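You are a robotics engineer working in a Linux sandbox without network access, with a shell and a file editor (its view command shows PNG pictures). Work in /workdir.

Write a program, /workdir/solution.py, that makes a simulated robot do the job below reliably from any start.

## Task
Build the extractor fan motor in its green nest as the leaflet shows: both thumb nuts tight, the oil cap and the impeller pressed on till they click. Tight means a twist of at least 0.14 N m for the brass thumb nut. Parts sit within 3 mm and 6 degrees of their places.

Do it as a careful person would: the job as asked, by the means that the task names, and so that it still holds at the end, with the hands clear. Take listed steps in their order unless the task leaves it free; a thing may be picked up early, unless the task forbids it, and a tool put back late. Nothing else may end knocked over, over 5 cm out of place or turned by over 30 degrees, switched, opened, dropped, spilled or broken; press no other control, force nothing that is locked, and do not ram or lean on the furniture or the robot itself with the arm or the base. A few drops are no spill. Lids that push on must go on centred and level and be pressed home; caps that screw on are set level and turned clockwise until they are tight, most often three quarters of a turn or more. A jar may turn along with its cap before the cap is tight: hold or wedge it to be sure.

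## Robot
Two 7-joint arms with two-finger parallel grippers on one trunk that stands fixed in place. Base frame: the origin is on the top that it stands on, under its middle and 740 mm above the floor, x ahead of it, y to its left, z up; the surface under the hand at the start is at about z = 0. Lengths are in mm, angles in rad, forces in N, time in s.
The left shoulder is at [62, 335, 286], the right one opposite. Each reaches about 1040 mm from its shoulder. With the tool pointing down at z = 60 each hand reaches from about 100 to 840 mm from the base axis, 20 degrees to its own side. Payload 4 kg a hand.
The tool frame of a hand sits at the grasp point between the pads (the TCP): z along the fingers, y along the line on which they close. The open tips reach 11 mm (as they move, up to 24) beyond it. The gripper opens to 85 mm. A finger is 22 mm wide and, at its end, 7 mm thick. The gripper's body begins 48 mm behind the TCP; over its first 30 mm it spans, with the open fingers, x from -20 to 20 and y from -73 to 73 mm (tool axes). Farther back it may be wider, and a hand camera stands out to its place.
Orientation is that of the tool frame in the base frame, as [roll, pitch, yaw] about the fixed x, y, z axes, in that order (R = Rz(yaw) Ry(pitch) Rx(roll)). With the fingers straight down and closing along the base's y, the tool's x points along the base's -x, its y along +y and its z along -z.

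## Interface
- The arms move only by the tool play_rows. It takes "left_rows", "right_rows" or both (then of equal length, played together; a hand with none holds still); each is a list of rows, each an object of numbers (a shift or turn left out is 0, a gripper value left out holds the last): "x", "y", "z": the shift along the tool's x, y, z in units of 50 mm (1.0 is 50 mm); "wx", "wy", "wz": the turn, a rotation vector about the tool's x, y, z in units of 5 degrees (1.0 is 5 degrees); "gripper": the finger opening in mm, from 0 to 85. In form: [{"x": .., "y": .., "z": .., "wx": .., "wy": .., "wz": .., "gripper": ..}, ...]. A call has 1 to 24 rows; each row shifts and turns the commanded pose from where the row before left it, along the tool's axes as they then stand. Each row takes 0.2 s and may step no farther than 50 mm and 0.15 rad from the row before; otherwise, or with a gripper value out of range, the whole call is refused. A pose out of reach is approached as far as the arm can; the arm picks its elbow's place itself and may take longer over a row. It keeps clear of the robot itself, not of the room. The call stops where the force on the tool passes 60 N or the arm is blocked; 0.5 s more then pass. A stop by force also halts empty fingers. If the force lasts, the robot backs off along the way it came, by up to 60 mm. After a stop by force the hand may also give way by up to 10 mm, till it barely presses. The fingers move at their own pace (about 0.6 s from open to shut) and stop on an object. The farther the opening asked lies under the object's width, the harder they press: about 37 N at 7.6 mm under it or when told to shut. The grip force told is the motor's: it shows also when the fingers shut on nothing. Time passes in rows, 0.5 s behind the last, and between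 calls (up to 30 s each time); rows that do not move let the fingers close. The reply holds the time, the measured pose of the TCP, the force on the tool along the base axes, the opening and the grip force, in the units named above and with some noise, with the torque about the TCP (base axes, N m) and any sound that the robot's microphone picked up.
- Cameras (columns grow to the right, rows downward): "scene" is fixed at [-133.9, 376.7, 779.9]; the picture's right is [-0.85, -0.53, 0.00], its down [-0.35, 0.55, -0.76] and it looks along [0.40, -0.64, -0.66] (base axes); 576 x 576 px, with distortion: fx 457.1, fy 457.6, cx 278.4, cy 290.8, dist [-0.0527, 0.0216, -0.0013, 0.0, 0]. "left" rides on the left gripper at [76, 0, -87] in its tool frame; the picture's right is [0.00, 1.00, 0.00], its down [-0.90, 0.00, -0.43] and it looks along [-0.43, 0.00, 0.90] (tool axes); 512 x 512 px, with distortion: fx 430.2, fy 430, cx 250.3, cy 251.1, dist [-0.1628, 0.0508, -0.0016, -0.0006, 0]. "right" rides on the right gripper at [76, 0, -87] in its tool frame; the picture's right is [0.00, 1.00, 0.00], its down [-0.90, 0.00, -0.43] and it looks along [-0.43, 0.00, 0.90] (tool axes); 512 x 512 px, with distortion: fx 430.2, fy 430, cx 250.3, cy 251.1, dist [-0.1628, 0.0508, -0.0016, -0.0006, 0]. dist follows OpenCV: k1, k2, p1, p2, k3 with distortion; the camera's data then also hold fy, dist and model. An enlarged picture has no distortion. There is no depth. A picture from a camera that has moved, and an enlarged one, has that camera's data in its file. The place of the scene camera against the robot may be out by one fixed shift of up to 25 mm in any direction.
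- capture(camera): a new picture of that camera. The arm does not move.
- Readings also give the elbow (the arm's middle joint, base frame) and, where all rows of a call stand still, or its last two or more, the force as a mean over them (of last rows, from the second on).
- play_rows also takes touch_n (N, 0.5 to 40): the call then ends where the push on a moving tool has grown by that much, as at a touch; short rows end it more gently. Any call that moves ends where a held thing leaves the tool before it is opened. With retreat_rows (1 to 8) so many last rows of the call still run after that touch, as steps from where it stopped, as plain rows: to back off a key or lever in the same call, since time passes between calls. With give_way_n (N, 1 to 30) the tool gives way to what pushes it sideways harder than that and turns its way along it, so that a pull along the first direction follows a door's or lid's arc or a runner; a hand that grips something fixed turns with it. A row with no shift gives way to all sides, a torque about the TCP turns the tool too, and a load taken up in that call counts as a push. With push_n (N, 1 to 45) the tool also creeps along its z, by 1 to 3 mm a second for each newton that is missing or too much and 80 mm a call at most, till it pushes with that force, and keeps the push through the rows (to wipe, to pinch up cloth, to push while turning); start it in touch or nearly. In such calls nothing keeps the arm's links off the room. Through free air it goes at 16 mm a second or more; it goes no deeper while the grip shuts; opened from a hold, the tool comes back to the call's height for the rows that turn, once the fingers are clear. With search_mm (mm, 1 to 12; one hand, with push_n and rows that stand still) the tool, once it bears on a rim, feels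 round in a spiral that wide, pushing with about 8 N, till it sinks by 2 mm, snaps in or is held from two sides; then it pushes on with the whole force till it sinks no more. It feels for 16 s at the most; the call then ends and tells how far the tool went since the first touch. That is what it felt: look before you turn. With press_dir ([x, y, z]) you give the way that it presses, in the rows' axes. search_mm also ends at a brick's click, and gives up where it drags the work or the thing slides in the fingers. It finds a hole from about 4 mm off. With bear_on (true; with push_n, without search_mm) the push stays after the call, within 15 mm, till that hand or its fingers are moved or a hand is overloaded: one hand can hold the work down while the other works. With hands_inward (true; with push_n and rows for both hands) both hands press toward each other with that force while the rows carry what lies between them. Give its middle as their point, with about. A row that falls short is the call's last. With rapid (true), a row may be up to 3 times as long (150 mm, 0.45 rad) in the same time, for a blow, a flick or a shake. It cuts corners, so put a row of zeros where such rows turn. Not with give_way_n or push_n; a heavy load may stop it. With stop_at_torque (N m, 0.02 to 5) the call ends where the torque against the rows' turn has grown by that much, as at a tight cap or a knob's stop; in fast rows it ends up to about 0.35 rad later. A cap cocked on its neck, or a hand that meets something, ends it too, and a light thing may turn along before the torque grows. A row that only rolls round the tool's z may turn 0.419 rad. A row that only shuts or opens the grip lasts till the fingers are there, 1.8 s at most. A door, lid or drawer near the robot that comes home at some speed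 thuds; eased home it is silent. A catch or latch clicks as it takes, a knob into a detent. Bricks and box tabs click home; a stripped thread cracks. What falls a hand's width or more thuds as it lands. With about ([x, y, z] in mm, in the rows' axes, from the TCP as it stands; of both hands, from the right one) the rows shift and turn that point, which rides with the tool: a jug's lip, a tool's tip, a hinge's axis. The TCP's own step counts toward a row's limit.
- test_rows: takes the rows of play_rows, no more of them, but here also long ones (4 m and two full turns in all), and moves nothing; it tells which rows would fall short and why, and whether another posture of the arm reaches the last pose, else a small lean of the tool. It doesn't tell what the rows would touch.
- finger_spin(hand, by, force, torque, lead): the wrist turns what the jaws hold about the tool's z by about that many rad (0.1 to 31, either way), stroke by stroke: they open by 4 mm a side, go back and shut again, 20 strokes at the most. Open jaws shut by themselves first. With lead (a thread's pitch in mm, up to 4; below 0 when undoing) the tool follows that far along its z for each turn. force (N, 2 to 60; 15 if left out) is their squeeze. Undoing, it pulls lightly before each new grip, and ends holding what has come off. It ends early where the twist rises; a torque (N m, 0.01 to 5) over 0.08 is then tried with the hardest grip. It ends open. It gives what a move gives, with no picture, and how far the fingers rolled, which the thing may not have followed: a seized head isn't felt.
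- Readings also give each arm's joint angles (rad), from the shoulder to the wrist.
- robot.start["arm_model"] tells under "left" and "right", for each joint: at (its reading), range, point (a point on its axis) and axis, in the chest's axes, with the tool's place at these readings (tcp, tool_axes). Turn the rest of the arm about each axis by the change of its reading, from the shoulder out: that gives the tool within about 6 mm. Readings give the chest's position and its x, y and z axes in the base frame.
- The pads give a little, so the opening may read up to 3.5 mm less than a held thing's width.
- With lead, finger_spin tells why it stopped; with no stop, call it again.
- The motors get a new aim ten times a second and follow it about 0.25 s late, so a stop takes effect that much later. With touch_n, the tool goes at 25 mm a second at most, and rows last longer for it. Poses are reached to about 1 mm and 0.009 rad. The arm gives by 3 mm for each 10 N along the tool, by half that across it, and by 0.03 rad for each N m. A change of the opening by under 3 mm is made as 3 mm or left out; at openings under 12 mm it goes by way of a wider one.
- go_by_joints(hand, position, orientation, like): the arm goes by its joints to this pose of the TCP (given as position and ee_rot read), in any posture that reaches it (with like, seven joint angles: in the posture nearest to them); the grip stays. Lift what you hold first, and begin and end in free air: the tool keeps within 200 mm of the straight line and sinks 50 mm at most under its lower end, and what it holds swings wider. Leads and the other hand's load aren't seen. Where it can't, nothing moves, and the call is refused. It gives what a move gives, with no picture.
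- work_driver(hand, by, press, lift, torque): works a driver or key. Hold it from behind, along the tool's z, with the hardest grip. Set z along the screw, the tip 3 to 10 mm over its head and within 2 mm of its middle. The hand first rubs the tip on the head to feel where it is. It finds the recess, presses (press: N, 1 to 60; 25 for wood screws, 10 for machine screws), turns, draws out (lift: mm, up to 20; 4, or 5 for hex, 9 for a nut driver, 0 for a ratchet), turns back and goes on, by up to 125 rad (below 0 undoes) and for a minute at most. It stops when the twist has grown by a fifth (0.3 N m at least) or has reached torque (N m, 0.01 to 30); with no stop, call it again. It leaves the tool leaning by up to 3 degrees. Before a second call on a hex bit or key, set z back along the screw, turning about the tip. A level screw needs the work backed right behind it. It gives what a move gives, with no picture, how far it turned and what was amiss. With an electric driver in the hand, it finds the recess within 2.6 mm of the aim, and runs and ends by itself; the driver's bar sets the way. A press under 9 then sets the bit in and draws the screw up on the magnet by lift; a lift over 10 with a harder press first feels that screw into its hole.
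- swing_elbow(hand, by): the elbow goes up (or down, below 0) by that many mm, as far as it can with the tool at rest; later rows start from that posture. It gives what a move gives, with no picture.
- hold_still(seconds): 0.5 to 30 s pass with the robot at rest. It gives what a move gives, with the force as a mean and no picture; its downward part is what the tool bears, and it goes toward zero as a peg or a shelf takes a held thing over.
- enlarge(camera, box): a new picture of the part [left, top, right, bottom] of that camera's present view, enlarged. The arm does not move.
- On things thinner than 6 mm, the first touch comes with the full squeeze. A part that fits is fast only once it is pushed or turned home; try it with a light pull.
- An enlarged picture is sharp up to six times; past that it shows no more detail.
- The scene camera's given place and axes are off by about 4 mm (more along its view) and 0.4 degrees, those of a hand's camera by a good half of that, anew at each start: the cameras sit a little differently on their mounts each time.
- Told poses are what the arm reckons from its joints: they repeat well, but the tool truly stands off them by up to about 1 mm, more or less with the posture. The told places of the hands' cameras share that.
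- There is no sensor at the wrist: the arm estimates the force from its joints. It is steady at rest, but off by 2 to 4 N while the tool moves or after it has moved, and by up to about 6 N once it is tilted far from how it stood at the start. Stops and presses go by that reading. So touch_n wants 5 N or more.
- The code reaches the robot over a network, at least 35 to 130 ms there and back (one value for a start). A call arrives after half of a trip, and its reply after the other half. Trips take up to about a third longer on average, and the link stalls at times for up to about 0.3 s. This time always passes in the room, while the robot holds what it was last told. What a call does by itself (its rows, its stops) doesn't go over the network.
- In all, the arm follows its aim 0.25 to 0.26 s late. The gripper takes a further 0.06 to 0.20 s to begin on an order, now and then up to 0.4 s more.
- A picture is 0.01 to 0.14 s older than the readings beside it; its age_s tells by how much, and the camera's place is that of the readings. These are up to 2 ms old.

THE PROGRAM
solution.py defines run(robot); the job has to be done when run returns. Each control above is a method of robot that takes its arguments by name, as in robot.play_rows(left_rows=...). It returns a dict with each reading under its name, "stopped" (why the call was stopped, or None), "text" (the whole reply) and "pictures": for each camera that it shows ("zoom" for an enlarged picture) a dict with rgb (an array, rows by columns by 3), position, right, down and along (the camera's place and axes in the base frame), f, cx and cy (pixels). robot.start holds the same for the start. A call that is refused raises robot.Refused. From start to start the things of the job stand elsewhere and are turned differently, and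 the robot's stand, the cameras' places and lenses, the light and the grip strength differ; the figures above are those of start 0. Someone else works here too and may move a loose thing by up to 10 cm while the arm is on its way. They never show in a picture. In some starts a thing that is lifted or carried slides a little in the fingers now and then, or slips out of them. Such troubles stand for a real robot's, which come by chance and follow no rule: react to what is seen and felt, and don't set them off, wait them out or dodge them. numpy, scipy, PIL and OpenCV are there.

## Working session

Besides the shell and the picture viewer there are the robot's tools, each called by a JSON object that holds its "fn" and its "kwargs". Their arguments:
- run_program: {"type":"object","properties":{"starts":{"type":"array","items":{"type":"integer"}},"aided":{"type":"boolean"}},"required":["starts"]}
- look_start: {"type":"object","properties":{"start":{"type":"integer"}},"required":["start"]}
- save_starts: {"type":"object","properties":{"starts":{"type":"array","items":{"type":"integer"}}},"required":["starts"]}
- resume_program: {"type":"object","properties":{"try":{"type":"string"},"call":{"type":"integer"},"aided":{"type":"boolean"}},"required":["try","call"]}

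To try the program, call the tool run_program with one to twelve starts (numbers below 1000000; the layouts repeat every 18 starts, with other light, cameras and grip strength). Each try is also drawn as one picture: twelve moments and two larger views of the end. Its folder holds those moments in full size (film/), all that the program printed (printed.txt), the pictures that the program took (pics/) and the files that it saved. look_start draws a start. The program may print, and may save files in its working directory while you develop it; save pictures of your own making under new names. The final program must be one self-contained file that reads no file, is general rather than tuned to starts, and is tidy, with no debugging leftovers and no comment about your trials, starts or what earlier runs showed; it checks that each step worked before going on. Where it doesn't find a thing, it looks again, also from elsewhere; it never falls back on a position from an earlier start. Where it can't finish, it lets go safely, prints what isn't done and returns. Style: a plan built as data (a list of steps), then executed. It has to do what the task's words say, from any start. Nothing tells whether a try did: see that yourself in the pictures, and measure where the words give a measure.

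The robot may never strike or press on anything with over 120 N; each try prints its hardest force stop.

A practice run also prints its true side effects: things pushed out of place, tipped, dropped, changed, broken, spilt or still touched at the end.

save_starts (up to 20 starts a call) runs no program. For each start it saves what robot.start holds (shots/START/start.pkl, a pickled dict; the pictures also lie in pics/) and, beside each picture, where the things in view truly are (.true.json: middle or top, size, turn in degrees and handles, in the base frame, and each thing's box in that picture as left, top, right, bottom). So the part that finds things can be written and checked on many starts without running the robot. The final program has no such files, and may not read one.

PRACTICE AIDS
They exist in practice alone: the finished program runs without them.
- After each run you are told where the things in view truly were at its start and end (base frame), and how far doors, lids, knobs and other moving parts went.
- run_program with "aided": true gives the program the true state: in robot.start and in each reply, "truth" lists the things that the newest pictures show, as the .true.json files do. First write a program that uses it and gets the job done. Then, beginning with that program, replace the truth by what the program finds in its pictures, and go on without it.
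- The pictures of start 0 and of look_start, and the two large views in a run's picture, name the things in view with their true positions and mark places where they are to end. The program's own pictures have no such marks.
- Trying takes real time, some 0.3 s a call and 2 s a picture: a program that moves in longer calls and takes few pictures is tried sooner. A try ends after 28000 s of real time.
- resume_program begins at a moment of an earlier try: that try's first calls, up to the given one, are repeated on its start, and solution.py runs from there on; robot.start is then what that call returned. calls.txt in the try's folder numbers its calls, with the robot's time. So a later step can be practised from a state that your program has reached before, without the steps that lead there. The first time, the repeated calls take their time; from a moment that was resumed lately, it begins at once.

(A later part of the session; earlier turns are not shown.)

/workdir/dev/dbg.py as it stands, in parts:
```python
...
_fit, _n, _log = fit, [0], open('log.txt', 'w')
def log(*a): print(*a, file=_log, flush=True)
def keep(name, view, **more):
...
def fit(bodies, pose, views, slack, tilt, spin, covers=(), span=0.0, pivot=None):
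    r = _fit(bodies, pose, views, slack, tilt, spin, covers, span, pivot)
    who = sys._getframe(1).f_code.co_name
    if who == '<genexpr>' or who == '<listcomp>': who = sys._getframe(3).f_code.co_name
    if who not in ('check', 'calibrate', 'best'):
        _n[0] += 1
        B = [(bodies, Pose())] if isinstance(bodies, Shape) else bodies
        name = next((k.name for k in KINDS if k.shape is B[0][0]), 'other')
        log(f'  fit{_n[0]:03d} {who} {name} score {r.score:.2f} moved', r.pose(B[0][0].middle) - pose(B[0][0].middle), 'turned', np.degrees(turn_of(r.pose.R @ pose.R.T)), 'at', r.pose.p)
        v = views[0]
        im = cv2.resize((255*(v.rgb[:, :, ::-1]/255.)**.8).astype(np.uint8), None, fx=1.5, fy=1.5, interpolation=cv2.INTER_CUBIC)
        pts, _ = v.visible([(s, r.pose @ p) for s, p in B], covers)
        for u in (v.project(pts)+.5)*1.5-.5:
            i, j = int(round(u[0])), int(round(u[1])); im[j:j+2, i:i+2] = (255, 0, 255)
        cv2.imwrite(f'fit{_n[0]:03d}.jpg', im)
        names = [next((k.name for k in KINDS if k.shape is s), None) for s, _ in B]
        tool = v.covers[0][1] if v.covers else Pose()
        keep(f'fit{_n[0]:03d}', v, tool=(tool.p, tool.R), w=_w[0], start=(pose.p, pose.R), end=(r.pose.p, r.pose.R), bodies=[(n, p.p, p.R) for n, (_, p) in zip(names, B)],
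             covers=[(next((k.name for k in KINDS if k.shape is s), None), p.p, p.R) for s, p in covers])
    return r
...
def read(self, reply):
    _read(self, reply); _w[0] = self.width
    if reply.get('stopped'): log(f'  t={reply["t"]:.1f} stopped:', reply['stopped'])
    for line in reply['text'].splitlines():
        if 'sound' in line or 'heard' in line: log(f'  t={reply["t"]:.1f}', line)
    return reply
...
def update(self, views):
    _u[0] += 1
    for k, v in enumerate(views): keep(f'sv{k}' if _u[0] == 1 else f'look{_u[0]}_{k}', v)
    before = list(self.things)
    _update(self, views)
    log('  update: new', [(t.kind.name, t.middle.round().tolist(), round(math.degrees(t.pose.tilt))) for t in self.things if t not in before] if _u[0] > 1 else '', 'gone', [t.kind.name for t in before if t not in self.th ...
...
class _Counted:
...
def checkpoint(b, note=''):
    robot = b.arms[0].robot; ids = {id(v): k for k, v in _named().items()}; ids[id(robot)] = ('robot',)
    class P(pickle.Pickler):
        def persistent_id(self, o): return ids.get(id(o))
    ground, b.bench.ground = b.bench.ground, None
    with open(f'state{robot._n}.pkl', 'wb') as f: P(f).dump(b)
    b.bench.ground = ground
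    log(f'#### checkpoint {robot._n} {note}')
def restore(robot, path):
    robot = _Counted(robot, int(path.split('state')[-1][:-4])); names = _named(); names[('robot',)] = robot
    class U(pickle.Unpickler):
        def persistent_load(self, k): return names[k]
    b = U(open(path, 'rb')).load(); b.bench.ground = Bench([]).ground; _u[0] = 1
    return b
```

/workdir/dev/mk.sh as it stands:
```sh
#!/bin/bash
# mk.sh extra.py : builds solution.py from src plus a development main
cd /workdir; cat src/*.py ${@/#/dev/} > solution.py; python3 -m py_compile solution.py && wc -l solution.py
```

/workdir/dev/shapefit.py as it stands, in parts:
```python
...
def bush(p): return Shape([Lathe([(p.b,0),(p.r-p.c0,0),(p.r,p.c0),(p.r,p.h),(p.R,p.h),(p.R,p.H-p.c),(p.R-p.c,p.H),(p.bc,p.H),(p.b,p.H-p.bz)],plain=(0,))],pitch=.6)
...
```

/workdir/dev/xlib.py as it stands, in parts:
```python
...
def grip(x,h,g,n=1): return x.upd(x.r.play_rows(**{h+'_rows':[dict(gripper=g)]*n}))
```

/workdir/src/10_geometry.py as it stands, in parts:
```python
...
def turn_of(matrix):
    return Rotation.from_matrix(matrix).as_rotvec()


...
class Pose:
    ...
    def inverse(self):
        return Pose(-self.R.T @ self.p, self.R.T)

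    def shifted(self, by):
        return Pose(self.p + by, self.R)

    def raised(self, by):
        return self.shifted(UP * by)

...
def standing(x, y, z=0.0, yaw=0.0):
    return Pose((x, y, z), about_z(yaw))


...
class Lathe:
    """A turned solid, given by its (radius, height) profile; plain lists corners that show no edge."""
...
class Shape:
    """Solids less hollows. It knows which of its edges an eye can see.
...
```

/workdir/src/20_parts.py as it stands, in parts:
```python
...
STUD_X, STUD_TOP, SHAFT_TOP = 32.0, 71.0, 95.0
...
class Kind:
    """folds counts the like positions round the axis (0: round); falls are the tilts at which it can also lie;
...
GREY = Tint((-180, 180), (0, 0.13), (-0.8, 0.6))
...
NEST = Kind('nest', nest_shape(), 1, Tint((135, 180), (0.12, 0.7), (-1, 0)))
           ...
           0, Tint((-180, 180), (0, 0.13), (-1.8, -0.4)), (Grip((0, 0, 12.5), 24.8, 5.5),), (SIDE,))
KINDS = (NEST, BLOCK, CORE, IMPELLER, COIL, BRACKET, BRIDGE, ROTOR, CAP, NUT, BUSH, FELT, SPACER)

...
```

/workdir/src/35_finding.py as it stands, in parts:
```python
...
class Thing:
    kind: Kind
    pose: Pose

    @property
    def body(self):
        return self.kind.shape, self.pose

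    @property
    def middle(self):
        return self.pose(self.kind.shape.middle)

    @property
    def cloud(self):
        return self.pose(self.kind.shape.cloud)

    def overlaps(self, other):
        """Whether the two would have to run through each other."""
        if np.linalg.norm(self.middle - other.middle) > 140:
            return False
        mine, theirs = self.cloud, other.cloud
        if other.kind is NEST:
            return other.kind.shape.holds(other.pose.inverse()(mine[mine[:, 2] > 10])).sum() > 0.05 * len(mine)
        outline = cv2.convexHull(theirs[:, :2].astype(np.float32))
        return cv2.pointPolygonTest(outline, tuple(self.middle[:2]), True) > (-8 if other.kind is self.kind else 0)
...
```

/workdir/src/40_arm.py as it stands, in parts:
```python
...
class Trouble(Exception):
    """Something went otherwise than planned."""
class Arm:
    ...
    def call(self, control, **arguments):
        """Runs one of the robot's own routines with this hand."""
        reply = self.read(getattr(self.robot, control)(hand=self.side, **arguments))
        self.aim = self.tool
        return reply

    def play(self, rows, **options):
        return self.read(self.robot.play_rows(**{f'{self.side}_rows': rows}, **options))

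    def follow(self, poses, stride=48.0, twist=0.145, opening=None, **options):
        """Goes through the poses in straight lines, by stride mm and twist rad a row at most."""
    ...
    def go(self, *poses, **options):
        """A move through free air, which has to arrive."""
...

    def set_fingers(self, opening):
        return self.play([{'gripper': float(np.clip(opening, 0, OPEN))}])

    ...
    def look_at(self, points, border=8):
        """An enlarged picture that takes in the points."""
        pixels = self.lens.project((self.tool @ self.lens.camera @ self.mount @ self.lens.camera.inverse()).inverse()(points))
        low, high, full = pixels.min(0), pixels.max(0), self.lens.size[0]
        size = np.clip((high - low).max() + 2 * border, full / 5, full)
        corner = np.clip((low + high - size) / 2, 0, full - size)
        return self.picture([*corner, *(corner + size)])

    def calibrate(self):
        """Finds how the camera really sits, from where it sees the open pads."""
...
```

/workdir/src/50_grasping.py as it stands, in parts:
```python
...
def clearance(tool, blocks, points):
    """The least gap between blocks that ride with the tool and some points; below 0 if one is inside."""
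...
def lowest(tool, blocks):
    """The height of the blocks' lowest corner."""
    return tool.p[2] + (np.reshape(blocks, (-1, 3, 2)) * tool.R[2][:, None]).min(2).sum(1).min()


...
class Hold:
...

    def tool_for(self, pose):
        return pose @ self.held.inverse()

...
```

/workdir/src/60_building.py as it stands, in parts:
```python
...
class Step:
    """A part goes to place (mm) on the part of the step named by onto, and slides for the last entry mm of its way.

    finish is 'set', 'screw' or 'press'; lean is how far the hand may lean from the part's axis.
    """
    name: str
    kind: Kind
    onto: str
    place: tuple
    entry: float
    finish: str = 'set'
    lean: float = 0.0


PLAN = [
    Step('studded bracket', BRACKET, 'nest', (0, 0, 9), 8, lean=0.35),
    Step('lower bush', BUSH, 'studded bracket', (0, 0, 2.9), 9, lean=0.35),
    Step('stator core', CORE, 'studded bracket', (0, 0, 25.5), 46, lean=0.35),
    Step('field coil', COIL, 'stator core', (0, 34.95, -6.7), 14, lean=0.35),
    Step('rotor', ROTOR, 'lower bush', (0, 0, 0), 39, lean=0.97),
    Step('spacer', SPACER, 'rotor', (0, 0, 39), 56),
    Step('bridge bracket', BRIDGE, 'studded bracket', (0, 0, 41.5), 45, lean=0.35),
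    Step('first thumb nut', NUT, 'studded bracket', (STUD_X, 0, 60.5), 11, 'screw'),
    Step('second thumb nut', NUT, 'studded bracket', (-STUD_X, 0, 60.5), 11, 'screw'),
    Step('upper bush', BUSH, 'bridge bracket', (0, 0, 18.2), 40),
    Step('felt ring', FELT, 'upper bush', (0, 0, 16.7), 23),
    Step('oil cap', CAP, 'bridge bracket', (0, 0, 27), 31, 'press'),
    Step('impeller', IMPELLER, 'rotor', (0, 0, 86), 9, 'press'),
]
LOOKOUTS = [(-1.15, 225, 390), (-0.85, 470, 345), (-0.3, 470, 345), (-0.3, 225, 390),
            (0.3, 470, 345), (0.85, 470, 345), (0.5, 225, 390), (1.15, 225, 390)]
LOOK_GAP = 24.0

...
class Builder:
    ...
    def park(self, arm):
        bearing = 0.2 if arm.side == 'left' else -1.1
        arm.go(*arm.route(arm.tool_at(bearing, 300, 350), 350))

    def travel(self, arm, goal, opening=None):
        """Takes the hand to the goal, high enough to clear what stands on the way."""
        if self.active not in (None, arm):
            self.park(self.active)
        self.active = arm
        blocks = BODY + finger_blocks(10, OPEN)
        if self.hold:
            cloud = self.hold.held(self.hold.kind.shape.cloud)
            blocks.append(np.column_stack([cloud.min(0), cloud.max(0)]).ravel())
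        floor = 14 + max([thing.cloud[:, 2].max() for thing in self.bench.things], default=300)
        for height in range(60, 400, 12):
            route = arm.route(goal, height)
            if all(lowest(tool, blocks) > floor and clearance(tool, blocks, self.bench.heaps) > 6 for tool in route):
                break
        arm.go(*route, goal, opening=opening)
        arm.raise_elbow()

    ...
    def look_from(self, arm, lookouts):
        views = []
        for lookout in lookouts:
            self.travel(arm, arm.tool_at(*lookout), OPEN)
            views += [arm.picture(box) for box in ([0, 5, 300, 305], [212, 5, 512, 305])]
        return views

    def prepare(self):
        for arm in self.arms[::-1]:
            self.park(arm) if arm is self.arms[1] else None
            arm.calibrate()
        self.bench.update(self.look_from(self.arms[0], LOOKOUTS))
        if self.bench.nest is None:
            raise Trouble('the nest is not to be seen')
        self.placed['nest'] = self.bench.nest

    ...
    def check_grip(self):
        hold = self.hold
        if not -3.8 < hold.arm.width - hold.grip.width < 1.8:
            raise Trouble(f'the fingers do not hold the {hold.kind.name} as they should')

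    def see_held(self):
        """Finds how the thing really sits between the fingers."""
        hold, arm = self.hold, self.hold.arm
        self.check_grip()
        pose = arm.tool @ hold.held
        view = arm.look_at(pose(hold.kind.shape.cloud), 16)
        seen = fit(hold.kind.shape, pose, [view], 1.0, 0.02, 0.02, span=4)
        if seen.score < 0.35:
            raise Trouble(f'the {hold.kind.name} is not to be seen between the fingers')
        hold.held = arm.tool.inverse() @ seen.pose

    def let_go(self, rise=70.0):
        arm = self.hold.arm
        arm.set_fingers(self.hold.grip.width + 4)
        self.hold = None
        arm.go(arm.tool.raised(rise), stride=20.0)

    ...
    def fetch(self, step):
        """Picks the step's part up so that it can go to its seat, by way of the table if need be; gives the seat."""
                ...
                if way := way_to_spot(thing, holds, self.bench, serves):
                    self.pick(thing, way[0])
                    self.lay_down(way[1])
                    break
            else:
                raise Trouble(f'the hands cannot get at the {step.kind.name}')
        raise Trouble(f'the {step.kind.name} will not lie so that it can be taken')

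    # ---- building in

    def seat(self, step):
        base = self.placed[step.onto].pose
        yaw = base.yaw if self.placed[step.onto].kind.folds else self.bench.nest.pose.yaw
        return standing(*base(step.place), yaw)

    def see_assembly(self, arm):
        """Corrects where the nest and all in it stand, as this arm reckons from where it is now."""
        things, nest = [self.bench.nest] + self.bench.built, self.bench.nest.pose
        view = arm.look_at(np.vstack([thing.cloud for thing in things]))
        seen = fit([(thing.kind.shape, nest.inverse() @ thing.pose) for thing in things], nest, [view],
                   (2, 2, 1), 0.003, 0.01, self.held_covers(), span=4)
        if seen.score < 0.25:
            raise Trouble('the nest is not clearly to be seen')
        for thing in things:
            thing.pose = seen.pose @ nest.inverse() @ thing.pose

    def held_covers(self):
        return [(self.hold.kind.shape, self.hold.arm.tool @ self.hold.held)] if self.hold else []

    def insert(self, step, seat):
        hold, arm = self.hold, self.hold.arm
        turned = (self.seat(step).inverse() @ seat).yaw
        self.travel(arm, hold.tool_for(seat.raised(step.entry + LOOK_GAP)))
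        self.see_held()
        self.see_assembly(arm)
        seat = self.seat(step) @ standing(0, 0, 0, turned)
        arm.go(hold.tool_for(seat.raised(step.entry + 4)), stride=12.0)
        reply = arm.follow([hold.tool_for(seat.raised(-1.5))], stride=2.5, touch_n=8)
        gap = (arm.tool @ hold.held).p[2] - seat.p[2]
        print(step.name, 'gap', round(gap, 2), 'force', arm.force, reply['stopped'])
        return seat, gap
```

```bash
cd /workdir
python3 - <<'EOF'
p='/workdir/src/60_building.py'; s=open(p).read()
i=s.index("    # ---- building in")
s=s[:i]+'''    # ---- building in

    def seat(self, step):
        base = self.placed[step.onto]
        return standing(*base.pose(step.place), (base if base.kind.folds else self.bench.nest).pose.yaw)

    def held_covers(self):
        return [(self.hold.kind.shape, self.hold.pose)] if self.hold else []

    def refit(self, things, view, slack, tilt, spin, span=0.0, pivot=None, covers=()):
        """Moves some things as one to where the view shows them; gives the score."""
        first = things[0].pose
        covers = [*covers, *self.held_covers(), *(other.body for other in self.bench.fixed if other not in things)]
        seen = fit([(thing.kind.shape, first.inverse() @ thing.pose) for thing in things], first, [view],
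                   slack, tilt, spin, covers, span, pivot)
        if seen.score > 0.25:
            for thing in things:
                thing.pose = seen.pose @ first.inverse() @ thing.pose
        return seen.score

    def see_assembly(self, arm, covers=()):
        """Corrects where the nest and all in it stand, as this arm reckons from where it is now."""
        bench = self.bench
        view = arm.look_at(np.vstack([thing.cloud for thing in bench.fixed]))
        if self.refit(bench.fixed, view, (2, 2, 1), 0.003, 0.01, span=4, covers=covers) <= 0.25:
            raise Trouble('the nest is not clearly to be seen')
        if bench.built:
            view = arm.look_at(np.vstack([thing.cloud for thing in bench.built]))
            self.refit(bench.built, view, (0.5, 0.5, 0.05), 0.002, 0.01, covers=covers)

    def see_shaft(self, arm):
        """Where the shaft's top end stands: the rotor may lean in its bush."""
        rotor = self.placed['rotor']
        tip = Thing(SHAFT_END, rotor.pose.raised(0))
        view = arm.look_at(tip.cloud, 20)
        self.refit([tip], view, (2, 2, 0.05), 0.01, 0.01, span=4)
        return tip.pose((0, 0, SHAFT_TOP))

    def insert(self, step, seat):
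        """Takes the held part over its seat, lines it up by sight and lets it down by touch."""
        hold, arm = self.hold, self.hold.arm
        turned = standing(0, 0, 0, (self.seat(step).inverse() @ seat).yaw)
        self.travel(arm, hold.tool_for(seat.raised(step.entry + LOOK_GAP)))
        for _ in range(3):
            self.see_held()
            self.see_assembly(arm)
            seat = self.seat(step) @ turned
            aside = (self.see_shaft(arm) - seat.p) * (1, 1, 0) if step.on_shaft else np.zeros(3)
            mouth = seat.raised(step.entry).shifted(aside)
            arm.go(hold.tool_for(mouth.raised(4)), stride=12.0)
            path = [mouth.raised(-4), seat.raised(step.entry - 9)] if step.on_shaft else []
            if self.slide_down(seat, [pose for pose in path if pose.p[2] > seat.p[2]]):
                return seat
            arm.go(arm.aim.raised(step.entry + LOOK_GAP - (hold.pose.p[2] - seat.p[2])), stride=10.0)
        raise Trouble(f'the {step.name} does not go into its place')

    def slide_down(self, seat, path):
        """Lowers the part along the path and on to the seat, feeling for the hole where it meets a rim."""
        hold, arm = self.hold, self.hold.arm
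        for _ in range(3):
            ahead = [pose for pose in path if pose.p[2] < hold.pose.p[2]] + [seat.raised(-2)]
            arm.follow([hold.tool_for(pose) for pose in ahead], stride=2.5, touch_n=7)
            self.check_grip()
            met = hold.pose.p[2] - seat.p[2]
            log('   touch', hold.pose.p - seat.p, arm.force)
            if met < SEATED:
                return True
            arm.push(10, search_mm=3)
            self.check_grip()
            gap = hold.pose.p[2] - seat.p[2]
            log('   search', hold.pose.p - seat.p, arm.force)
            if gap < SEATED or gap > met - 1.5:
                return gap < SEATED
            arm.follow([arm.aim.raised(2)])
        return False

    def confirm(self, step, arm, seat):
        """Checks by sight that the part sits in its place, and takes it for built in."""
        thing = Thing(step.kind, seat)
        self.see_assembly(arm, [thing.body])
        turned = standing(0, 0, 0, (self.seat(step).inverse() @ seat).yaw)
        thing.pose = self.seat(step) @ turned
        score = self.refit([thing], arm.look_at(thing.cloud, 20), (0.6, 0.6, 1.0), 0.02, 0.02, span=3)
        thing.pose = thing.pose @ turned.inverse()
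        off = self.seat(step).inverse() @ thing.pose
        log('   confirm', step.name, round(score, 2), off.p, np.degrees(turn_of(off.R)))
        if score < 0.3 or np.linalg.norm(off.p) > 2.5 or off.tilt > 0.08:
            raise Trouble(f'the {step.name} does not sit in its place')
        self.bench.built.append(thing)
        self.placed[step.name] = thing
'''
s=s.replace("""    lean: float = 0.0

""","""    lean: float = 0.0
    on_shaft: bool = False

""")
s=s.replace("""(0, 0, 39), 56),""","""(0, 0, 39), 56, on_shaft=True),""").replace("""(0, 0, 41.5), 45, lean=0.35),""","""(0, 0, 41.5), 43, lean=0.35, on_shaft=True),""")
s=s.replace("""(0, 0, 18.2), 40),""","""(0, 0, 18.2), 38.5, on_shaft=True),""").replace("""(0, 0, 16.7), 23),""","""(0, 0, 16.7), 22, on_shaft=True),""")
s=s.replace("""(0, 0, 27), 31, 'press'),""","""(0, 0, 27), 30, 'press', on_shaft=True),""").replace("""(0, 0, 86), 9, 'press'),""","""(0, 0, 86), 9, 'press', on_shaft=True),""")
s=s.replace("LOOK_GAP = 24.0","LOOK_GAP, SEATED = 24.0, 1.6")
s=s.replace("""        for arm in self.arms[::-1]:
            self.park(arm) if arm is self.arms[1] else None
            arm.calibrate()
""","""        self.park(self.arms[1])
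        for arm in self.arms:
            arm.calibrate()
""")
s=s.replace("""        pose = arm.tool @ hold.held
        view = arm.look_at(pose(hold.kind.shape.cloud), 16)
        seen = fit(hold.kind.shape, pose, [view], 1.0, 0.02, 0.02, span=4)
""","""        view = arm.look_at(hold.pose(hold.kind.shape.cloud), 16)
        seen = fit(hold.kind.shape, hold.pose, [view], 1.5, 0.02, 0.02, span=6)
""")
s=s.replace("""        floor = 14 + max([thing.cloud[:, 2].max() for thing in self.bench.things], default=300)
        for height in range(60, 400, 12):
            route = arm.route(goal, height)
            if all(lowest(tool, blocks) > floor and clearance(tool, blocks, self.bench.heaps) > 6 for tool in route):
                break
""","""        points = np.vstack([self.bench.heaps] + [thing.cloud for thing in self.bench.things])
        for height in range(40, 400, 12):
            route = arm.route(goal, height)
            floor = 12 + self.bench.tallest_near([tool.p for tool in route])
            if all(lowest(tool, blocks) > floor and clearance(tool, blocks, points) > 8 for tool in route[:-1]):
                break
""")
open(p,'w').write(s)

p='/workdir/src/35_finding.py'; s=open(p).read()
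s=s.replace("""    @property
    def things(self):
        return [self.nest] * bool(self.nest) + self.built + self.loose
""","""    @property
    def fixed(self):
        return [self.nest] * bool(self.nest) + self.built

    @property
    def things(self):
        return self.fixed + self.loose

    def tallest_near(self, points):
        \"\"\"The height of the tallest loose thing that may stand by now under any of the points.\"\"\"
        near = (thing for thing in self.loose if np.linalg.norm((points - thing.middle)[:, :2], axis=1).min() < 160)
        return max((thing.cloud[:, 2].max() for thing in near), default=20)
""")
open(p,'w').write(s)

p='/workdir/src/50_grasping.py'; s=open(p).read()
s=s.replace("""    def tool_for(self, pose):
""","""    @property
    def pose(self):
        return self.arm.tool @ self.held

    def tool_for(self, pose):
""")
open(p,'w').write(s)

p='/workdir/src/40_arm.py'; s=open(p).read()
s=s.replace("""    def set_fingers(self, opening):
""","""    def push(self, force, rows=6, **options):
        \"\"\"Presses straight down with that force.\"\"\"
        reply = self.play([{}] * rows, push_n=force, press_dir=[float(c) for c in -self.tool.R[2]], **options)
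        self.aim = self.tool
        return reply

    def set_fingers(self, opening):
""")
open(p,'w').write(s)

p='/workdir/src/20_parts.py'; s=open(p).read()
s=s.replace("""KINDS = (NEST,""","""SHAFT_END = Kind('shaft end', Shape([Lathe([(0, 80), (3, 80), (3, 93.9), (2, SHAFT_TOP), (0, SHAFT_TOP)], plain=(1,))], pitch=0.3), 0, GREY)
KINDS = (NEST,""")
open(p,'w').write(s)

p='/workdir/dev/dbg.py'; s=open(p).read()
s=s.replace("next((k.name for k in KINDS if k.shape is B[0][0]), 'other')","next((k.name for k in KINDS if k.shape is B[0][0]), 'shaft end') + (f'+{len(B)-1}' if len(B) > 1 else '')")
s=s.replace("    if who not in ('check',","    if who == 'refit': who = sys._getframe(2).f_code.co_name\n    if who not in ('check',")
s=s.replace("log(f'  t={reply[\"t\"]:.1f} stopped:', reply['stopped'])","log(f'  t={reply[\"t\"]:.1f}', reply['stopped'].split(';')[0][11:90])")
s=s.replace("def log(*a): print(*a, file=_log, flush=True)","def log(*a): print(*a, file=_log, flush=True)")
open(p,'w').write(s)
EOF
cat > dev/e8.py <<'EOF'
def run(robot):
    b = Builder(_Counted(robot)); b.prepare()
    for step in PLAN[:7]:
        checkpoint(b, step.name)
        for k in range(3):
            try:
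                seat = b.fetch(step); break
            except Trouble as e: print(e)
        seat = b.insert(step, seat)
        arm = b.hold.arm
        b.let_go(60)
        b.confirm(step, arm, seat)
    checkpoint(b, 'end')
EOF
dev/mk.sh dbg.py e8.py
```

```text
1576 solution.py
```

{"fn": "run_program", "kwargs": {"starts": [35], "aided": true}}

```text
start 35: the program crashed; ended at 62 s after 40 calls; force stops 0; side effects: none; picture: runs/014_start35/film.png
truly, at the start (base frame, mm): studded bracket middle [210.0, -83.0, 36.0], turned -58.0 degrees; bronze bush middle [390.0, -36.0, 9.0], turned -175.0 degrees; stator core middle [518.0, -49.0, 8.0], turned -24.0 degrees; field coil middle [296.0, 9.0, 17.0], turned -27.0 degrees; small cage rotor middle [493.0, -253.0, 48.0], turned 49.0 degrees; shaft spacer middle [460.0, 29.0, 5.0], turned 73.0 degrees; bridge bracket middle [237.0, -227.0, 14.0], turned -65.0 degrees; bronze bush middle [303.0, -357.0, 9.0], turned 85.0 degrees; felt oil ring middle [373.0, -109.0, 4.0], turned -43.0 degrees; brass thumb nut middle [399.0, -373.0, 10.0], turned 6.0 degrees; brass thumb nut middle [226.0, -332.0, 10.0], turned 74.0 degrees; oil cap middle [169.0, -364.0, 10.0], turned -56.0 degrees; impeller middle [508.0, -347.0, 12.0], turned 96.0 degrees; extractor motor leaflet middle [710.0, -186.0, 133.0], turned -90.0 degrees; rotor block middle [520.0, -155.0, 10.0], turned -90.0 degrees; chrome trim ring middle [565.0, 160.0, 5.0], turned -90.0 degrees
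truly, at the end (base frame, mm): studded bracket middle [262.0, -101.0, 8.0], turned -87.0 degrees; bronze bush middle [390.0, -36.0, 9.0], turned -175.0 degrees; stator core middle [518.0, -49.0, 8.0], turned -24.0 degrees; field coil middle [296.0, 9.0, 17.0], turned -27.0 degrees; small cage rotor middle [493.0, -253.0, 48.0], turned 49.0 degrees; shaft spacer middle [460.0, 29.0, 5.0], turned 73.0 degrees; bridge bracket middle [237.0, -227.0, 14.0], turned -65.0 degrees; bronze bush middle [303.0, -357.0, 9.0], turned 85.0 degrees; felt oil ring middle [373.0, -109.0, 4.0], turned -43.0 degrees; brass thumb nut middle [399.0, -373.0, 10.0], turned 6.0 degrees; brass thumb nut middle [226.0, -332.0, 10.0], turned 74.0 degrees; oil cap middle [169.0, -364.0, 10.0], turned -56.0 degrees; impeller middle [508.0, -347.0, 12.0], turned 96.0 degrees; rotor block middle [520.0, -155.0, 10.0], turned -90.0 degrees; extractor motor leaflet middle [710.0, -186.0, 133.0], turned -90.0 degrees; centre cap middle [250.0, 120.0, 10.0], turned -90.0 degrees
Traceback (most recent call last):
  File "solution.py", line 1572, in run
    seat = b.insert(step, seat)
  File "solution.py", line 1519, in g
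    return f(self, *a, **k)
  File "solution.py", line 1424, in insert
    self.travel(arm, hold.tool_for(seat.raised(step.entry + LOOK_GAP)))
    ~~~~~~~~~~~^^^^^^^^^^^^^^^^^^^^^^^^^^^^^^^^^^^^^^^^^^^^^^^^^^^^^^^^
  File "solution.py", line 1250, in travel
    arm.go(*route, goal, opening=opening)
    ~~~~~~^^^^^^^^^^^^^^^^^^^^^^^^^^^^^^^
  File "solution.py", line 935, in go
    raise Trouble(f'the {self.side} arm was stopped: {reply["stopped"]}')
<run_path>.Trouble: the right arm was stopped: stopped in row 7 (right hand): the held thing left the tool; the commanded pose is now the measured one
```

```bash
cd /workdir && cat runs/014_start35/log.txt | cut -c1-170; tail -8 runs/014_start35/calls.txt; ls runs/014_start35/film
```

```text
prepare  [0s]
  update: new  gone [] missing []
#### checkpoint 32 studded bracket
pick studded bracket at [212. -82.  36.] tilt 0 right lean 0 w 17.9 open 29.9 [47s]
  fit001 see_closely studded bracket score 0.65 moved [-0.39 -0.13  0.64] turned [ 0.03 -0.13 -0.01] at [211.44 -82.03   0.64]
  fit002 see_closely studded bracket score 0.65 moved [-0.06  0.09  0.23] turned [-0.05 -0.12  0.  ] at [211.45 -81.97   0.87]
insert studded bracket [63s]
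  t=62.1 row 7 (right hand): the held thing left the tool
  t=62.1 heard: thud
33 52.0 s play_rows
34 52.8 s play_rows
35 53.0 s enlarge
36 54.0 s play_rows
37 57.9 s play_rows
38 58.9 s play_rows
39 60.1 s play_rows
40 62.1 s play_rows
00_0s.png
01_6s.png
02_12s.png
03_12s.png
04_17s.png
05_22s.png
06_28s.png
07_35s.png
08_52s.png
09_52s.png
10_58s.png
11_62s.png
```

View /workdir/runs/014_start35/film.png

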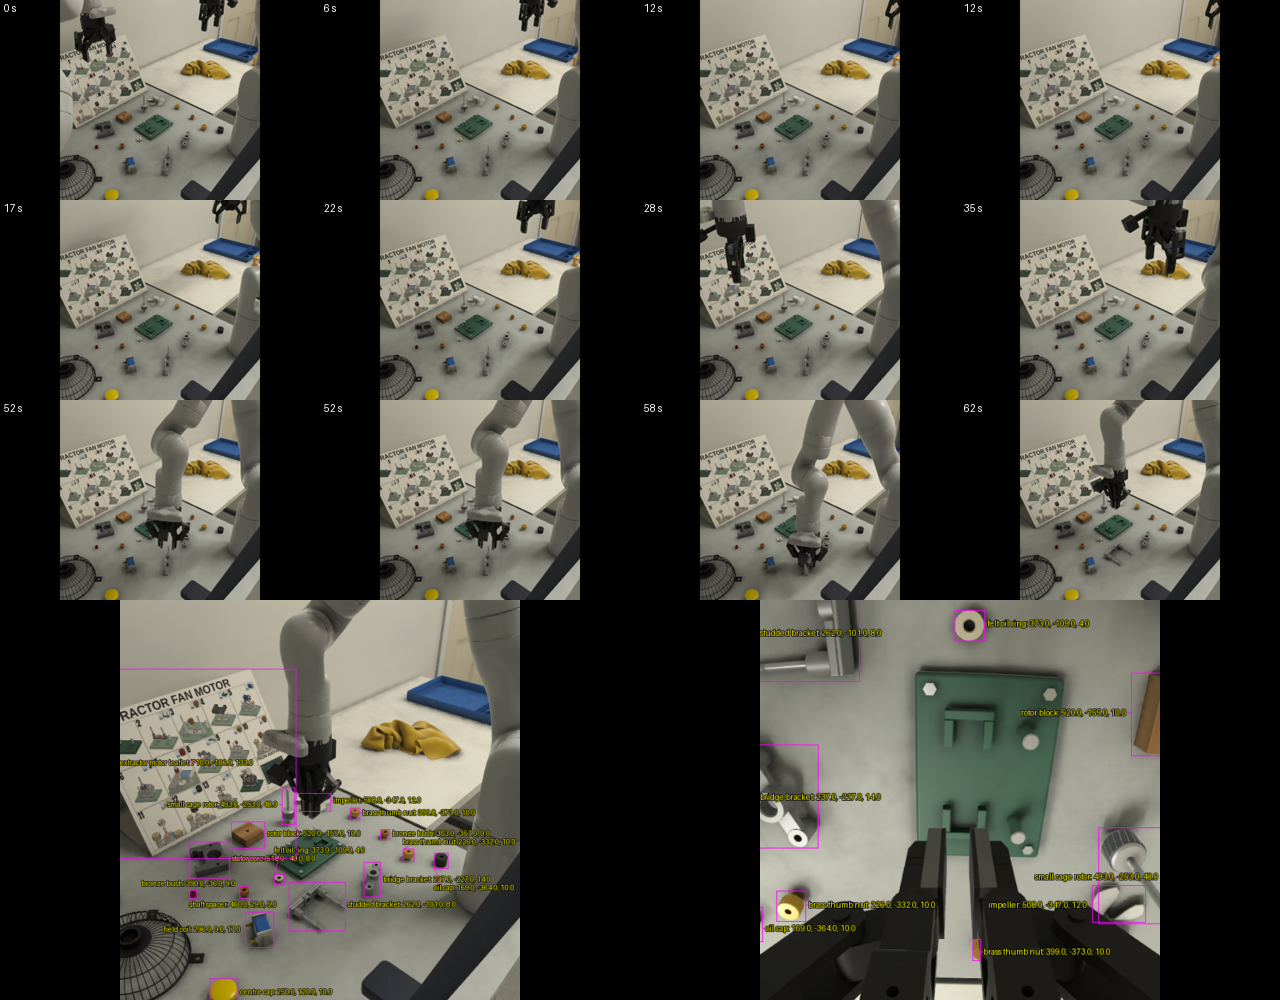

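```bash
cd /workdir && python3 - <<'EOF'
p='/workdir/src/60_building.py'; s=open(p).read()
s+='''
    # ---- the steps

    def holding(self):
        """Whether something is between the fingers that were shut on the part."""
        return self.hold is not None and self.hold.arm.width > max(self.hold.grip.width - 6, 2.5)

    def recover(self):
        """Frees the hand after a mishap and looks how things stand."""
        arm = self.active
        arm.call('hold_still', seconds=0.5)
        if self.holding():
            raise Trouble('still holding')
        self.hold = None
        arm.go(arm.tool.raised(max(0, 170 - arm.tool.p[2]) + 2), stride=20.0)
        self.bench.update(self.look_from(self.arms[0], LOOKOUTS))

    def carry_out(self, step):
        for _ in range(6):
            try:
                seat = self.insert(step, self.fetch(step))
                arm = self.hold.arm
                if step.finish != 'set':
                    getattr(self, step.finish)(step, seat)
                self.let_go(60)
                self.confirm(step, arm, seat)
                return
            except Trouble as trouble:
                print(f'{step.name}: {trouble}')
                self.recover()
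        raise Trouble(f'the {step.name} could not be built in')
'''
s=s.replace("arm.go(*route, goal, opening=opening)","arm.go(*route, goal, opening=opening, stride=24.0 if self.hold else 48.0)")
open(p,'w').write(s)
EOF
cat > dev/e8.py <<'EOF'
def run(robot):
    b = Builder(_Counted(robot)); b.prepare()
    for step in PLAN[:7]:
        checkpoint(b, step.name)
        b.carry_out(step)
    checkpoint(b, 'end')
EOF
dev/mk.sh dbg.py e8.py
```

```text
1600 solution.py
```

{"fn": "run_program", "kwargs": {"starts": [14], "aided": true}}

```text
start 14: the program crashed; ended at 239 s after 137 calls; force stops 0; side effects: pole rotor is still touched; picture: runs/015_start14/film.png
truly, at the start (base frame, mm): studded bracket middle [193.0, -346.0, 36.0], turned -41.0 degrees; bronze bush middle [291.0, -135.0, 9.0], turned -47.0 degrees; stator core middle [307.0, 5.0, 8.0], turned 72.0 degrees; field coil middle [186.0, -55.0, 17.0], turned -169.0 degrees; small cage rotor middle [266.0, -225.0, 48.0], turned 153.0 degrees; shaft spacer middle [251.0, -268.0, 5.0], turned 82.0 degrees; bridge bracket middle [171.0, -236.0, 14.0], turned 160.0 degrees; bronze bush middle [404.0, -16.0, 9.0], turned -55.0 degrees; felt oil ring middle [507.0, -260.0, 4.0], turned -17.0 degrees; brass thumb nut middle [420.0, -360.0, 10.0], turned 143.0 degrees; brass thumb nut middle [509.0, -218.0, 10.0], turned 95.0 degrees; oil cap middle [347.0, -368.0, 10.0], turned -3.0 degrees; impeller middle [486.0, -19.0, 12.0], turned -180.0 degrees; domed wire guard middle [405.0, 177.0, 30.0], turned -90.0 degrees; rotor block middle [520.0, -155.0, 10.0], turned -90.0 degrees; centre cap middle [250.0, 120.0, 10.0], turned -90.0 degrees
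truly, at the end (base frame, mm): studded bracket middle [375.0, -205.0, 46.0], turned -90.0 degrees; bronze bush middle [291.0, -135.0, 9.0], turned -47.0 degrees; stator core middle [388.0, -206.0, 44.0], turned -89.0 degrees; field coil middle [416.0, -206.0, 46.0], turned -89.0 degrees; small cage rotor middle [377.0, -205.0, 124.0], turned 134.0 degrees; shaft spacer middle [251.0, -268.0, 5.0], turned 82.0 degrees; bridge bracket middle [171.0, -236.0, 14.0], turned 160.0 degrees; bronze bush middle [375.0, -206.0, 22.0], turned -30.0 degrees; felt oil ring middle [507.0, -260.0, 4.0], turned -17.0 degrees; brass thumb nut middle [420.0, -360.0, 10.0], turned 143.0 degrees; brass thumb nut middle [509.0, -218.0, 10.0], turned 95.0 degrees; oil cap middle [347.0, -368.0, 10.0], turned -3.0 degrees; impeller middle [486.0, -19.0, 12.0], turned -180.0 degrees; rotor block middle [520.0, -155.0, 10.0], turned -90.0 degrees; extractor motor leaflet middle [684.0, -134.0, 133.0], turned -85.0 degrees; push-on retainer middle [250.0, 335.0, 8.0], turned -90.0 degrees
rotor: the rotor does not go into its place
Traceback (most recent call last):
  File "solution.py", line 1492, in carry_out
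    seat = self.insert(step, self.fetch(step))
  File "solution.py", line 1550, in g
    return f(self, *a, **k)
  File "solution.py", line 1436, in insert
    raise Trouble(f'the {step.name} does not go into its place')
<run_path>.Trouble: the rotor does not go into its place

During handling of the above exception, another exception occurred:

Traceback (most recent call last):
  File "solution.py", line 1599, in run
    b.carry_out(step)
    ~~~~~~~~~~~^^^^^^
  File "solution.py", line 1501, in carry_out
    self.recover()
    ~~~~~~~~~~~~^^
  File "solution.py", line 1550, in g
    return f(self, *a, **k)
  File "solution.py", line 1484, in recover
    raise Trouble('still holding')
<run_path>.Trouble: still holding
```

```bash
cd /workdir && cat runs/015_start14/log.txt | cut -c1-150 | grep -v see_closely | sed 's/ (right hand): the force on the tool changed by as much as was asked/ touch/; s/  */ /g'
```

```text
prepare [0s]
 update: new gone [] missing []
#### checkpoint 33 studded bracket
pick studded bracket at [ 194. -347. 34.] tilt 0 right lean 18 w 13.9 open 25.9 [46s]
insert studded bracket [62s]
 fit003 see_held studded bracket score 0.67 moved [0.15 1.15 1.47] turned [0.98 0.34 0.07] at [ 376.78 -204.56 43.62]
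 fit004 see_assembly nest score 0.68 moved [-0.36 -0.52 0.45] turned [-0.17 -0.15 0.09] at [ 376.56 -206.73 1.7 ]
 t=65.8 row 5 touch
 touch [-0.48 1.39 5.19] [-0.6, 0.2, -1.9]
 t=74.5 row 6 (right hand): it sank and bears again, or is held from two sides
 search [-0.93 1.47 -1.2 ] [1.3, -0.8, -0.4]
confirm studded bracket [88s]
 fit005 see_assembly nest score 0.70 moved [-0.19 -0.2 -0. ] turned [-0.09 -0.09 -0. ] at [ 376.4 -206.96 1.68]
 fit006 confirm studded bracket score 0.65 moved [-0.36 0.74 0.03] turned [-0.09 0.17 -0.09] at [ 375.9 -206.23 10.71]
 confirm studded bracket 0.65 [-0.68 -0.47 0.03] [-0.17 -0.09 -0.09]
#### checkpoint 50 lower bush
pick bronze bush at [406. -16. 8.] tilt 0 right lean 0 w 17.9 open 29.9 [90s]
insert lower bush [99s]
 fit009 see_held bronze bush score 0.79 moved [ 0.62 -0.04 0.59] turned [-0.09 -0.91 -0. ] at [ 376.8 -206.93 46.68]
 fit010 see_assembly nest+1 score 0.66 moved [-0.15 3.03 0.49] turned [ 0.17 -0.01 -0.02] at [ 376.25 -203.87 2.17]
 fit011 see_assembly studded bracket score 0.68 moved [ 0.24 -0.28 0.01] turned [-0.2 -0.13 0.08] at [ 376.07 -203.57 11.21]
 t=95.8 row 6 touch
 touch [0.91 0.09 0.96] [1.5, -0.4, 0.6]
confirm lower bush [113s]
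 fit012 see_assembly nest+1 score 0.69 moved [ 0.35 -0.09 0.21] turned [ 0.15 0.09 -0.02] at [ 376.57 -203.91 2.41]
 fit013 see_assembly studded bracket score 0.68 moved [ 0.13 -0.18 -0. ] turned [-0.13 -0.12 0.08] at [ 376.61 -203.9 11.45]
 fit014 confirm bronze bush score 0.89 moved [ 0.41 -0.13 0.49] turned [-0.31 0.17 0. ] at [ 377. -204.07 14.83]
 confirm lower bush 0.89 [0.18 0.39 0.49] [-0.17 -0.31 0. ]
#### checkpoint 67 stator core
pick stator core at [308. 4. 7.] tilt 0 right lean 0 w 40 open 52 [116s]
insert stator core [124s]
 fit017 see_held stator core score 0.76 moved [ 0.71 0.09 -0.81] turned [-0.33 0.11 -0.03] at [ 377.43 -204.55 106.88]
 fit018 see_assembly nest+2 score 0.67 moved [-1.12 -2.65 0.15] turned [-0.3 0.11 -0.01] at [ 375.42 -206.65 2.58]
 fit019 see_assembly studded bracket+1 score 0.64 moved [-0.04 0.03 -0.01] turned [0.03 0. 0.01] at [ 375.43 -206.54 11.61]
 t=122.4 row 21 touch
 touch [-0.5 0.81 -0.23] [-0.4, -0.1, -4.0]
confirm stator core [147s]
 fit020 see_assembly nest+2 score 0.68 moved [ 0.03 -0.21 -0.28] turned [-0.01 -0.01 0.04] at [ 375.45 -206.87 2.3 ]
 fit021 see_assembly studded bracket+1 score 0.65 moved [-0.1 0.15 -0.01] turned [ 0.07 -0.01 0.1 ] at [ 375.37 -206.56 11.32]
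 fit022 confirm stator core score 0.74 moved [-0.4 0.46 -0.12] turned [-0.15 0.13 0.15] at [ 375. -206.02 36.73]
 confirm stator core 0.74 [-0.4 -0.41 -0.09] [-0.13 -0.15 0.15]
#### checkpoint 87 field coil
pick field coil at [188. -55. 16.] tilt 0 right lean 0 w 39.8 open 51.8 [149s]
insert field coil [157s]
 fit025 see_held field coil score 0.35 moved [ 0.29 0.25 -1.15] turned [-0.65 0.81 0.19] at [ 409.95 -206.14 66.37]
 fit026 see_assembly nest+3 score 0.68 moved [1.51 1.49 0.3 ] turned [ 0.28 -0.22 -0.16] at [ 377.03 -205.25 2.55]
 fit027 see_assembly studded bracket+2 score 0.69 moved [-0.14 -0.07 0.01] turned [-0.05 0.03 -0.11] at [ 376.76 -205.09 11.58]
 touch [-0.14 -0.57 -1.05] [0.7, 0.2, -0.3]
confirm field coil [171s]
 fit028 see_assembly nest+3 score 0.71 moved [ 0.22 0.1 -0.23] turned [ 0.09 -0.1 -0.03] at [ 377.29 -205.12 2.29]
 fit029 see_assembly studded bracket+2 score 0.73 moved [-0.1 -0.19 0.02] turned [-0.05 -0.12 -0.21] at [ 376.96 -205.18 11.34]
 fit030 confirm field coil score 0.45 moved [ 0.18 -0.51 0.73] turned [-0.17 1.1 -0.08] at [ 411.26 -205.38 31.06]
 confirm field coil 0.45 [ 0.56 -0.14 0.84] [-1.1 -0.17 -0.08]
#### checkpoint 105 rotor
pick rotor at [ 268. -225. 47.] tilt 0 right lean 10 w 6 open 18 [175s]
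insert rotor [182s]
 fit033 see_held rotor score 0.64 moved [ 0.14 0.35 -0.95] turned [-0.31 -0.18 -0.01] at [ 377.57 -205.74 76.58]
 fit034 see_assembly nest+4 score 0.67 moved [ 0.33 -0.17 -0.05] turned [-0.16 -0.06 0.07] at [ 377.64 -205.35 2.23]
 fit035 see_assembly studded bracket+3 score 0.63 moved [-0.03 -0.05 -0.01] turned [-0.01 -0.03 -0. ] at [ 377.3 -205.45 11.27]
 t=165.4 row 19 touch
 touch [-0.49 0.56 2.12] [0.9, -1.6, 0.8]
 search [ 1.19 -0.51 1.73] [0.6, 5.5, 4.3]
 fit036 see_held rotor score 0.69 moved [-0.41 0.02 0.72] turned [0.36 0.87 0.02] at [ 377.03 -205.76 77.41]
 fit037 see_assembly nest+4 score 0.51 moved [ 0.53 -0.43 0.12] turned [ 0.36 0.51 -0.41] at [ 378.01 -205.58 2.47]
 fit038 see_assembly studded bracket+3 score 0.46 moved [ 0.21 -0.44 0.03] turned [-0.19 0.04 0.41] at [ 377.94 -206.29 11.54]
 t=191.8 row 19 touch
 touch [-0.02 0.39 1.98] [-0.6, -0.8, 0.5]
 search [1.18 0.41 1.88] [3.9, 2.5, 3.6]
 fit039 see_held rotor score 0.68 moved [0.4 0.2 1.05] turned [-0.14 2.22 -0. ] at [ 378.01 -206.14 79.29]
 fit040 see_assembly nest+4 score 0.57 moved [-0.85 0.26 0.08] turned [0.04 0.02 0.22] at [ 377.15 -205.35 2.55]
 fit041 see_assembly studded bracket+3 score 0.47 moved [-0. -0.03 0.01] turned [-0.09 0.05 0.1 ] at [ 377.06 -206.15 11.63]
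 t=217.8 row 18 touch
 touch [0.73 0.24 2.58] [0.4, -0.4, 0.3]
 search [2.32 0.71 2.27] [1.3, 1.9, 3.8]
recover [336s]
```

```bash
cd /workdir && cat > dev/e9.py <<'EOF'
def run(robot):
    b = restore(robot, '/workdir/runs/015_start14/state105.pkl'); a = b.arms[0]
    a.go(a.aim.raised(90)); a.call('hold_still', seconds=1)
    C = [a.tool]
    def mv(d, n, tag, tail=0, **o):
        v = np.array(d, float) @ C[0].R / 50 / n
        a.play([dict(x=float(v[0]), y=float(v[1]), z=float(v[2]))] * n + [{}] * tail, **o); C[0] = C[0].shifted(d)
        print(tag, d, n, 'err', a.tool.p - C[0].p, 'rot', 1000 * turn_of(a.tool.R @ C[0].R.T).round(4))
    def still():
        a.play([{}] * 3); print('   still err', a.tool.p - C[0].p, 'rot', 1000 * turn_of(a.tool.R @ C[0].R.T).round(4))
    for rep in range(2):
        mv((0, 0, -20), 2, 'fast'); still()
        for k in range(4): mv((0, 0, -5), 2, 'touch', touch_n=7)
        still()
        mv((0.4, 0, -2), 1, 'small'); mv((0, 0.4, -2), 1, 'small'); mv((0, 0, -2), 1, 'small'); mv((0, 0, -1.2), 1, 'small')
        mv((0, 0, -12), 1, 'one'); mv((0, 0, -12), 8, 'slow'); mv((0, 0, -12), 16, 'slower')
        mv((3, -2, 83.2), 3, 'up'); still()
EOF
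dev/mk.sh dbg.py e9.py
```

```text
1611 solution.py
```

{"fn": "resume_program", "kwargs": {"try": "015_start14", "call": 105, "aided": true}}

```text
start 14: the program ran to its end; ended at 190 s after 34 calls; force stops 0; side effects: none; picture: runs/016_start14/film.png
truly, at the start (base frame, mm): studded bracket middle [193.0, -346.0, 36.0], turned -41.0 degrees; bronze bush middle [291.0, -135.0, 9.0], turned -47.0 degrees; stator core middle [307.0, 5.0, 8.0], turned 72.0 degrees; field coil middle [186.0, -55.0, 17.0], turned -169.0 degrees; small cage rotor middle [266.0, -225.0, 48.0], turned 153.0 degrees; shaft spacer middle [251.0, -268.0, 5.0], turned 82.0 degrees; bridge bracket middle [171.0, -236.0, 14.0], turned 160.0 degrees; bronze bush middle [404.0, -16.0, 9.0], turned -55.0 degrees; felt oil ring middle [507.0, -260.0, 4.0], turned -17.0 degrees; brass thumb nut middle [420.0, -360.0, 10.0], turned 143.0 degrees; brass thumb nut middle [509.0, -218.0, 10.0], turned 95.0 degrees; oil cap middle [347.0, -368.0, 10.0], turned -3.0 degrees; impeller middle [486.0, -19.0, 12.0], turned -180.0 degrees; domed wire guard middle [405.0, 177.0, 30.0], turned -90.0 degrees; rotor block middle [520.0, -155.0, 10.0], turned -90.0 degrees; centre cap middle [250.0, 120.0, 10.0], turned -90.0 degrees
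truly, at the end (base frame, mm): studded bracket middle [375.0, -205.0, 46.0], turned -90.0 degrees; bronze bush middle [291.0, -135.0, 9.0], turned -47.0 degrees; stator core middle [387.0, -205.0, 44.0], turned -90.0 degrees; field coil middle [415.0, -205.0, 46.0], turned -90.0 degrees; small cage rotor middle [266.0, -225.0, 48.0], turned 153.0 degrees; shaft spacer middle [251.0, -268.0, 5.0], turned 82.0 degrees; bridge bracket middle [171.0, -236.0, 14.0], turned 160.0 degrees; bronze bush middle [375.0, -205.0, 22.0], turned -25.0 degrees; felt oil ring middle [507.0, -260.0, 4.0], turned -17.0 degrees; brass thumb nut middle [420.0, -360.0, 10.0], turned 143.0 degrees; brass thumb nut middle [509.0, -218.0, 10.0], turned 95.0 degrees; oil cap middle [347.0, -368.0, 10.0], turned -3.0 degrees; impeller middle [486.0, -19.0, 12.0], turned -180.0 degrees; rotor block middle [520.0, -155.0, 10.0], turned -90.0 degrees; extractor motor leaflet middle [684.0, -134.0, 133.0], turned -85.0 degrees; push-on retainer middle [250.0, 335.0, 8.0], turned -90.0 degrees
fast (0, 0, -20) 2 err [0.1 0.2 0.2] rot [0. 0. 0.]
   still err [0.1 0.2 0.1] rot [2. 0. 0.]
touch (0, 0, -5) 2 err [0.2 0.2 0.1] rot [0. 0. 0.]
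touch (0, 0, -5) 2 err [-0.2  0.1  0.1] rot [0. 0. 0.]
touch (0, 0, -5) 2 err [0.4 0.1 0. ] rot [0. 0. 0.]
touch (0, 0, -5) 2 err [0.2 0.1 0. ] rot [0. 0. 0.]
   still err [0.2 0.1 0. ] rot [2. 0. 0.]
small (0.4, 0, -2) 1 err [ 0.7 -0.4 -0.2] rot [ 1. -0.  0.]
small (0, 0.4, -2) 1 err [-0.2 -0.3 -0.2] rot [ 1. -0.  0.]
small (0, 0, -2) 1 err [ 0.9 -0.7 -0.4] rot [ 1. -0.  0.]
small (0, 0, -1.2) 1 err [ 0.8  0.5 -0.1] rot [ 1. -0.  0.]
one (0, 0, -12) 1 err [ 0.6  0.3 -0.2] rot [ 1. -0.  0.]
slow (0, 0, -12) 8 err [0.8 0.6 0.1] rot [2. 0. 0.]
slower (0, 0, -12) 16 err [0.7 0.8 0.6] rot [0. 0. 0.]
up (3, -2, 83.2) 3 err [0.4 0.4 1.7] rot [ 2. -1.  0.]
   still err [0.7 0.4 1.2] rot [0. 0. 0.]
fast (0, 0, -20) 2 err [0.2 0.7 0.6] rot [0. 0. 0.]
   still err [0.3 0.5 0.8] rot [2. 0. 0.]
touch (0, 0, -5) 2 err [0.6 0.7 0.9] rot [0. 0. 0.]
touch (0, 0, -5) 2 err [0.6 0.4 0.6] rot [0. 0. 0.]
touch (0, 0, -5) 2 err [0.8 0.4 0.6] rot [0. 0. 0.]
touch (0, 0, -5) 2 err [0.8 0.4 0.7] rot [2. 0. 0.]
   still err [0.7 0.4 0.7] rot [2. 0. 0.]
small (0.4, 0, -2) 1 err [1.6 0.2 0.6] rot [2. 0. 0.]
small (0, 0.4, -2) 1 err [ 1.4 -0.3  0.4] rot [2. 0. 0.]
small (0, 0, -2) 1 err [ 0.4 -0.1  0. ] rot [0. 0. 0.]
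small (0, 0, -1.2) 1 err [ 0.9 -0.1  0.2] rot [0. 0. 0.]
one (0, 0, -12) 1 err [0.6 0.2 0.9] rot [2. 0. 0.]
slow (0, 0, -12) 8 err [0.9 0.2 0.5] rot [0. 0. 0.]
slower (0, 0, -12) 16 err [1.8 0.7 1.8] rot [0. 0. 0.]
up (3, -2, 83.2) 3 err [1.7 0.5 1.8] rot [ 2. -1.  0.]
   still err [1.5 0.5 1.3] rot [ 1. -0.  0.]
```

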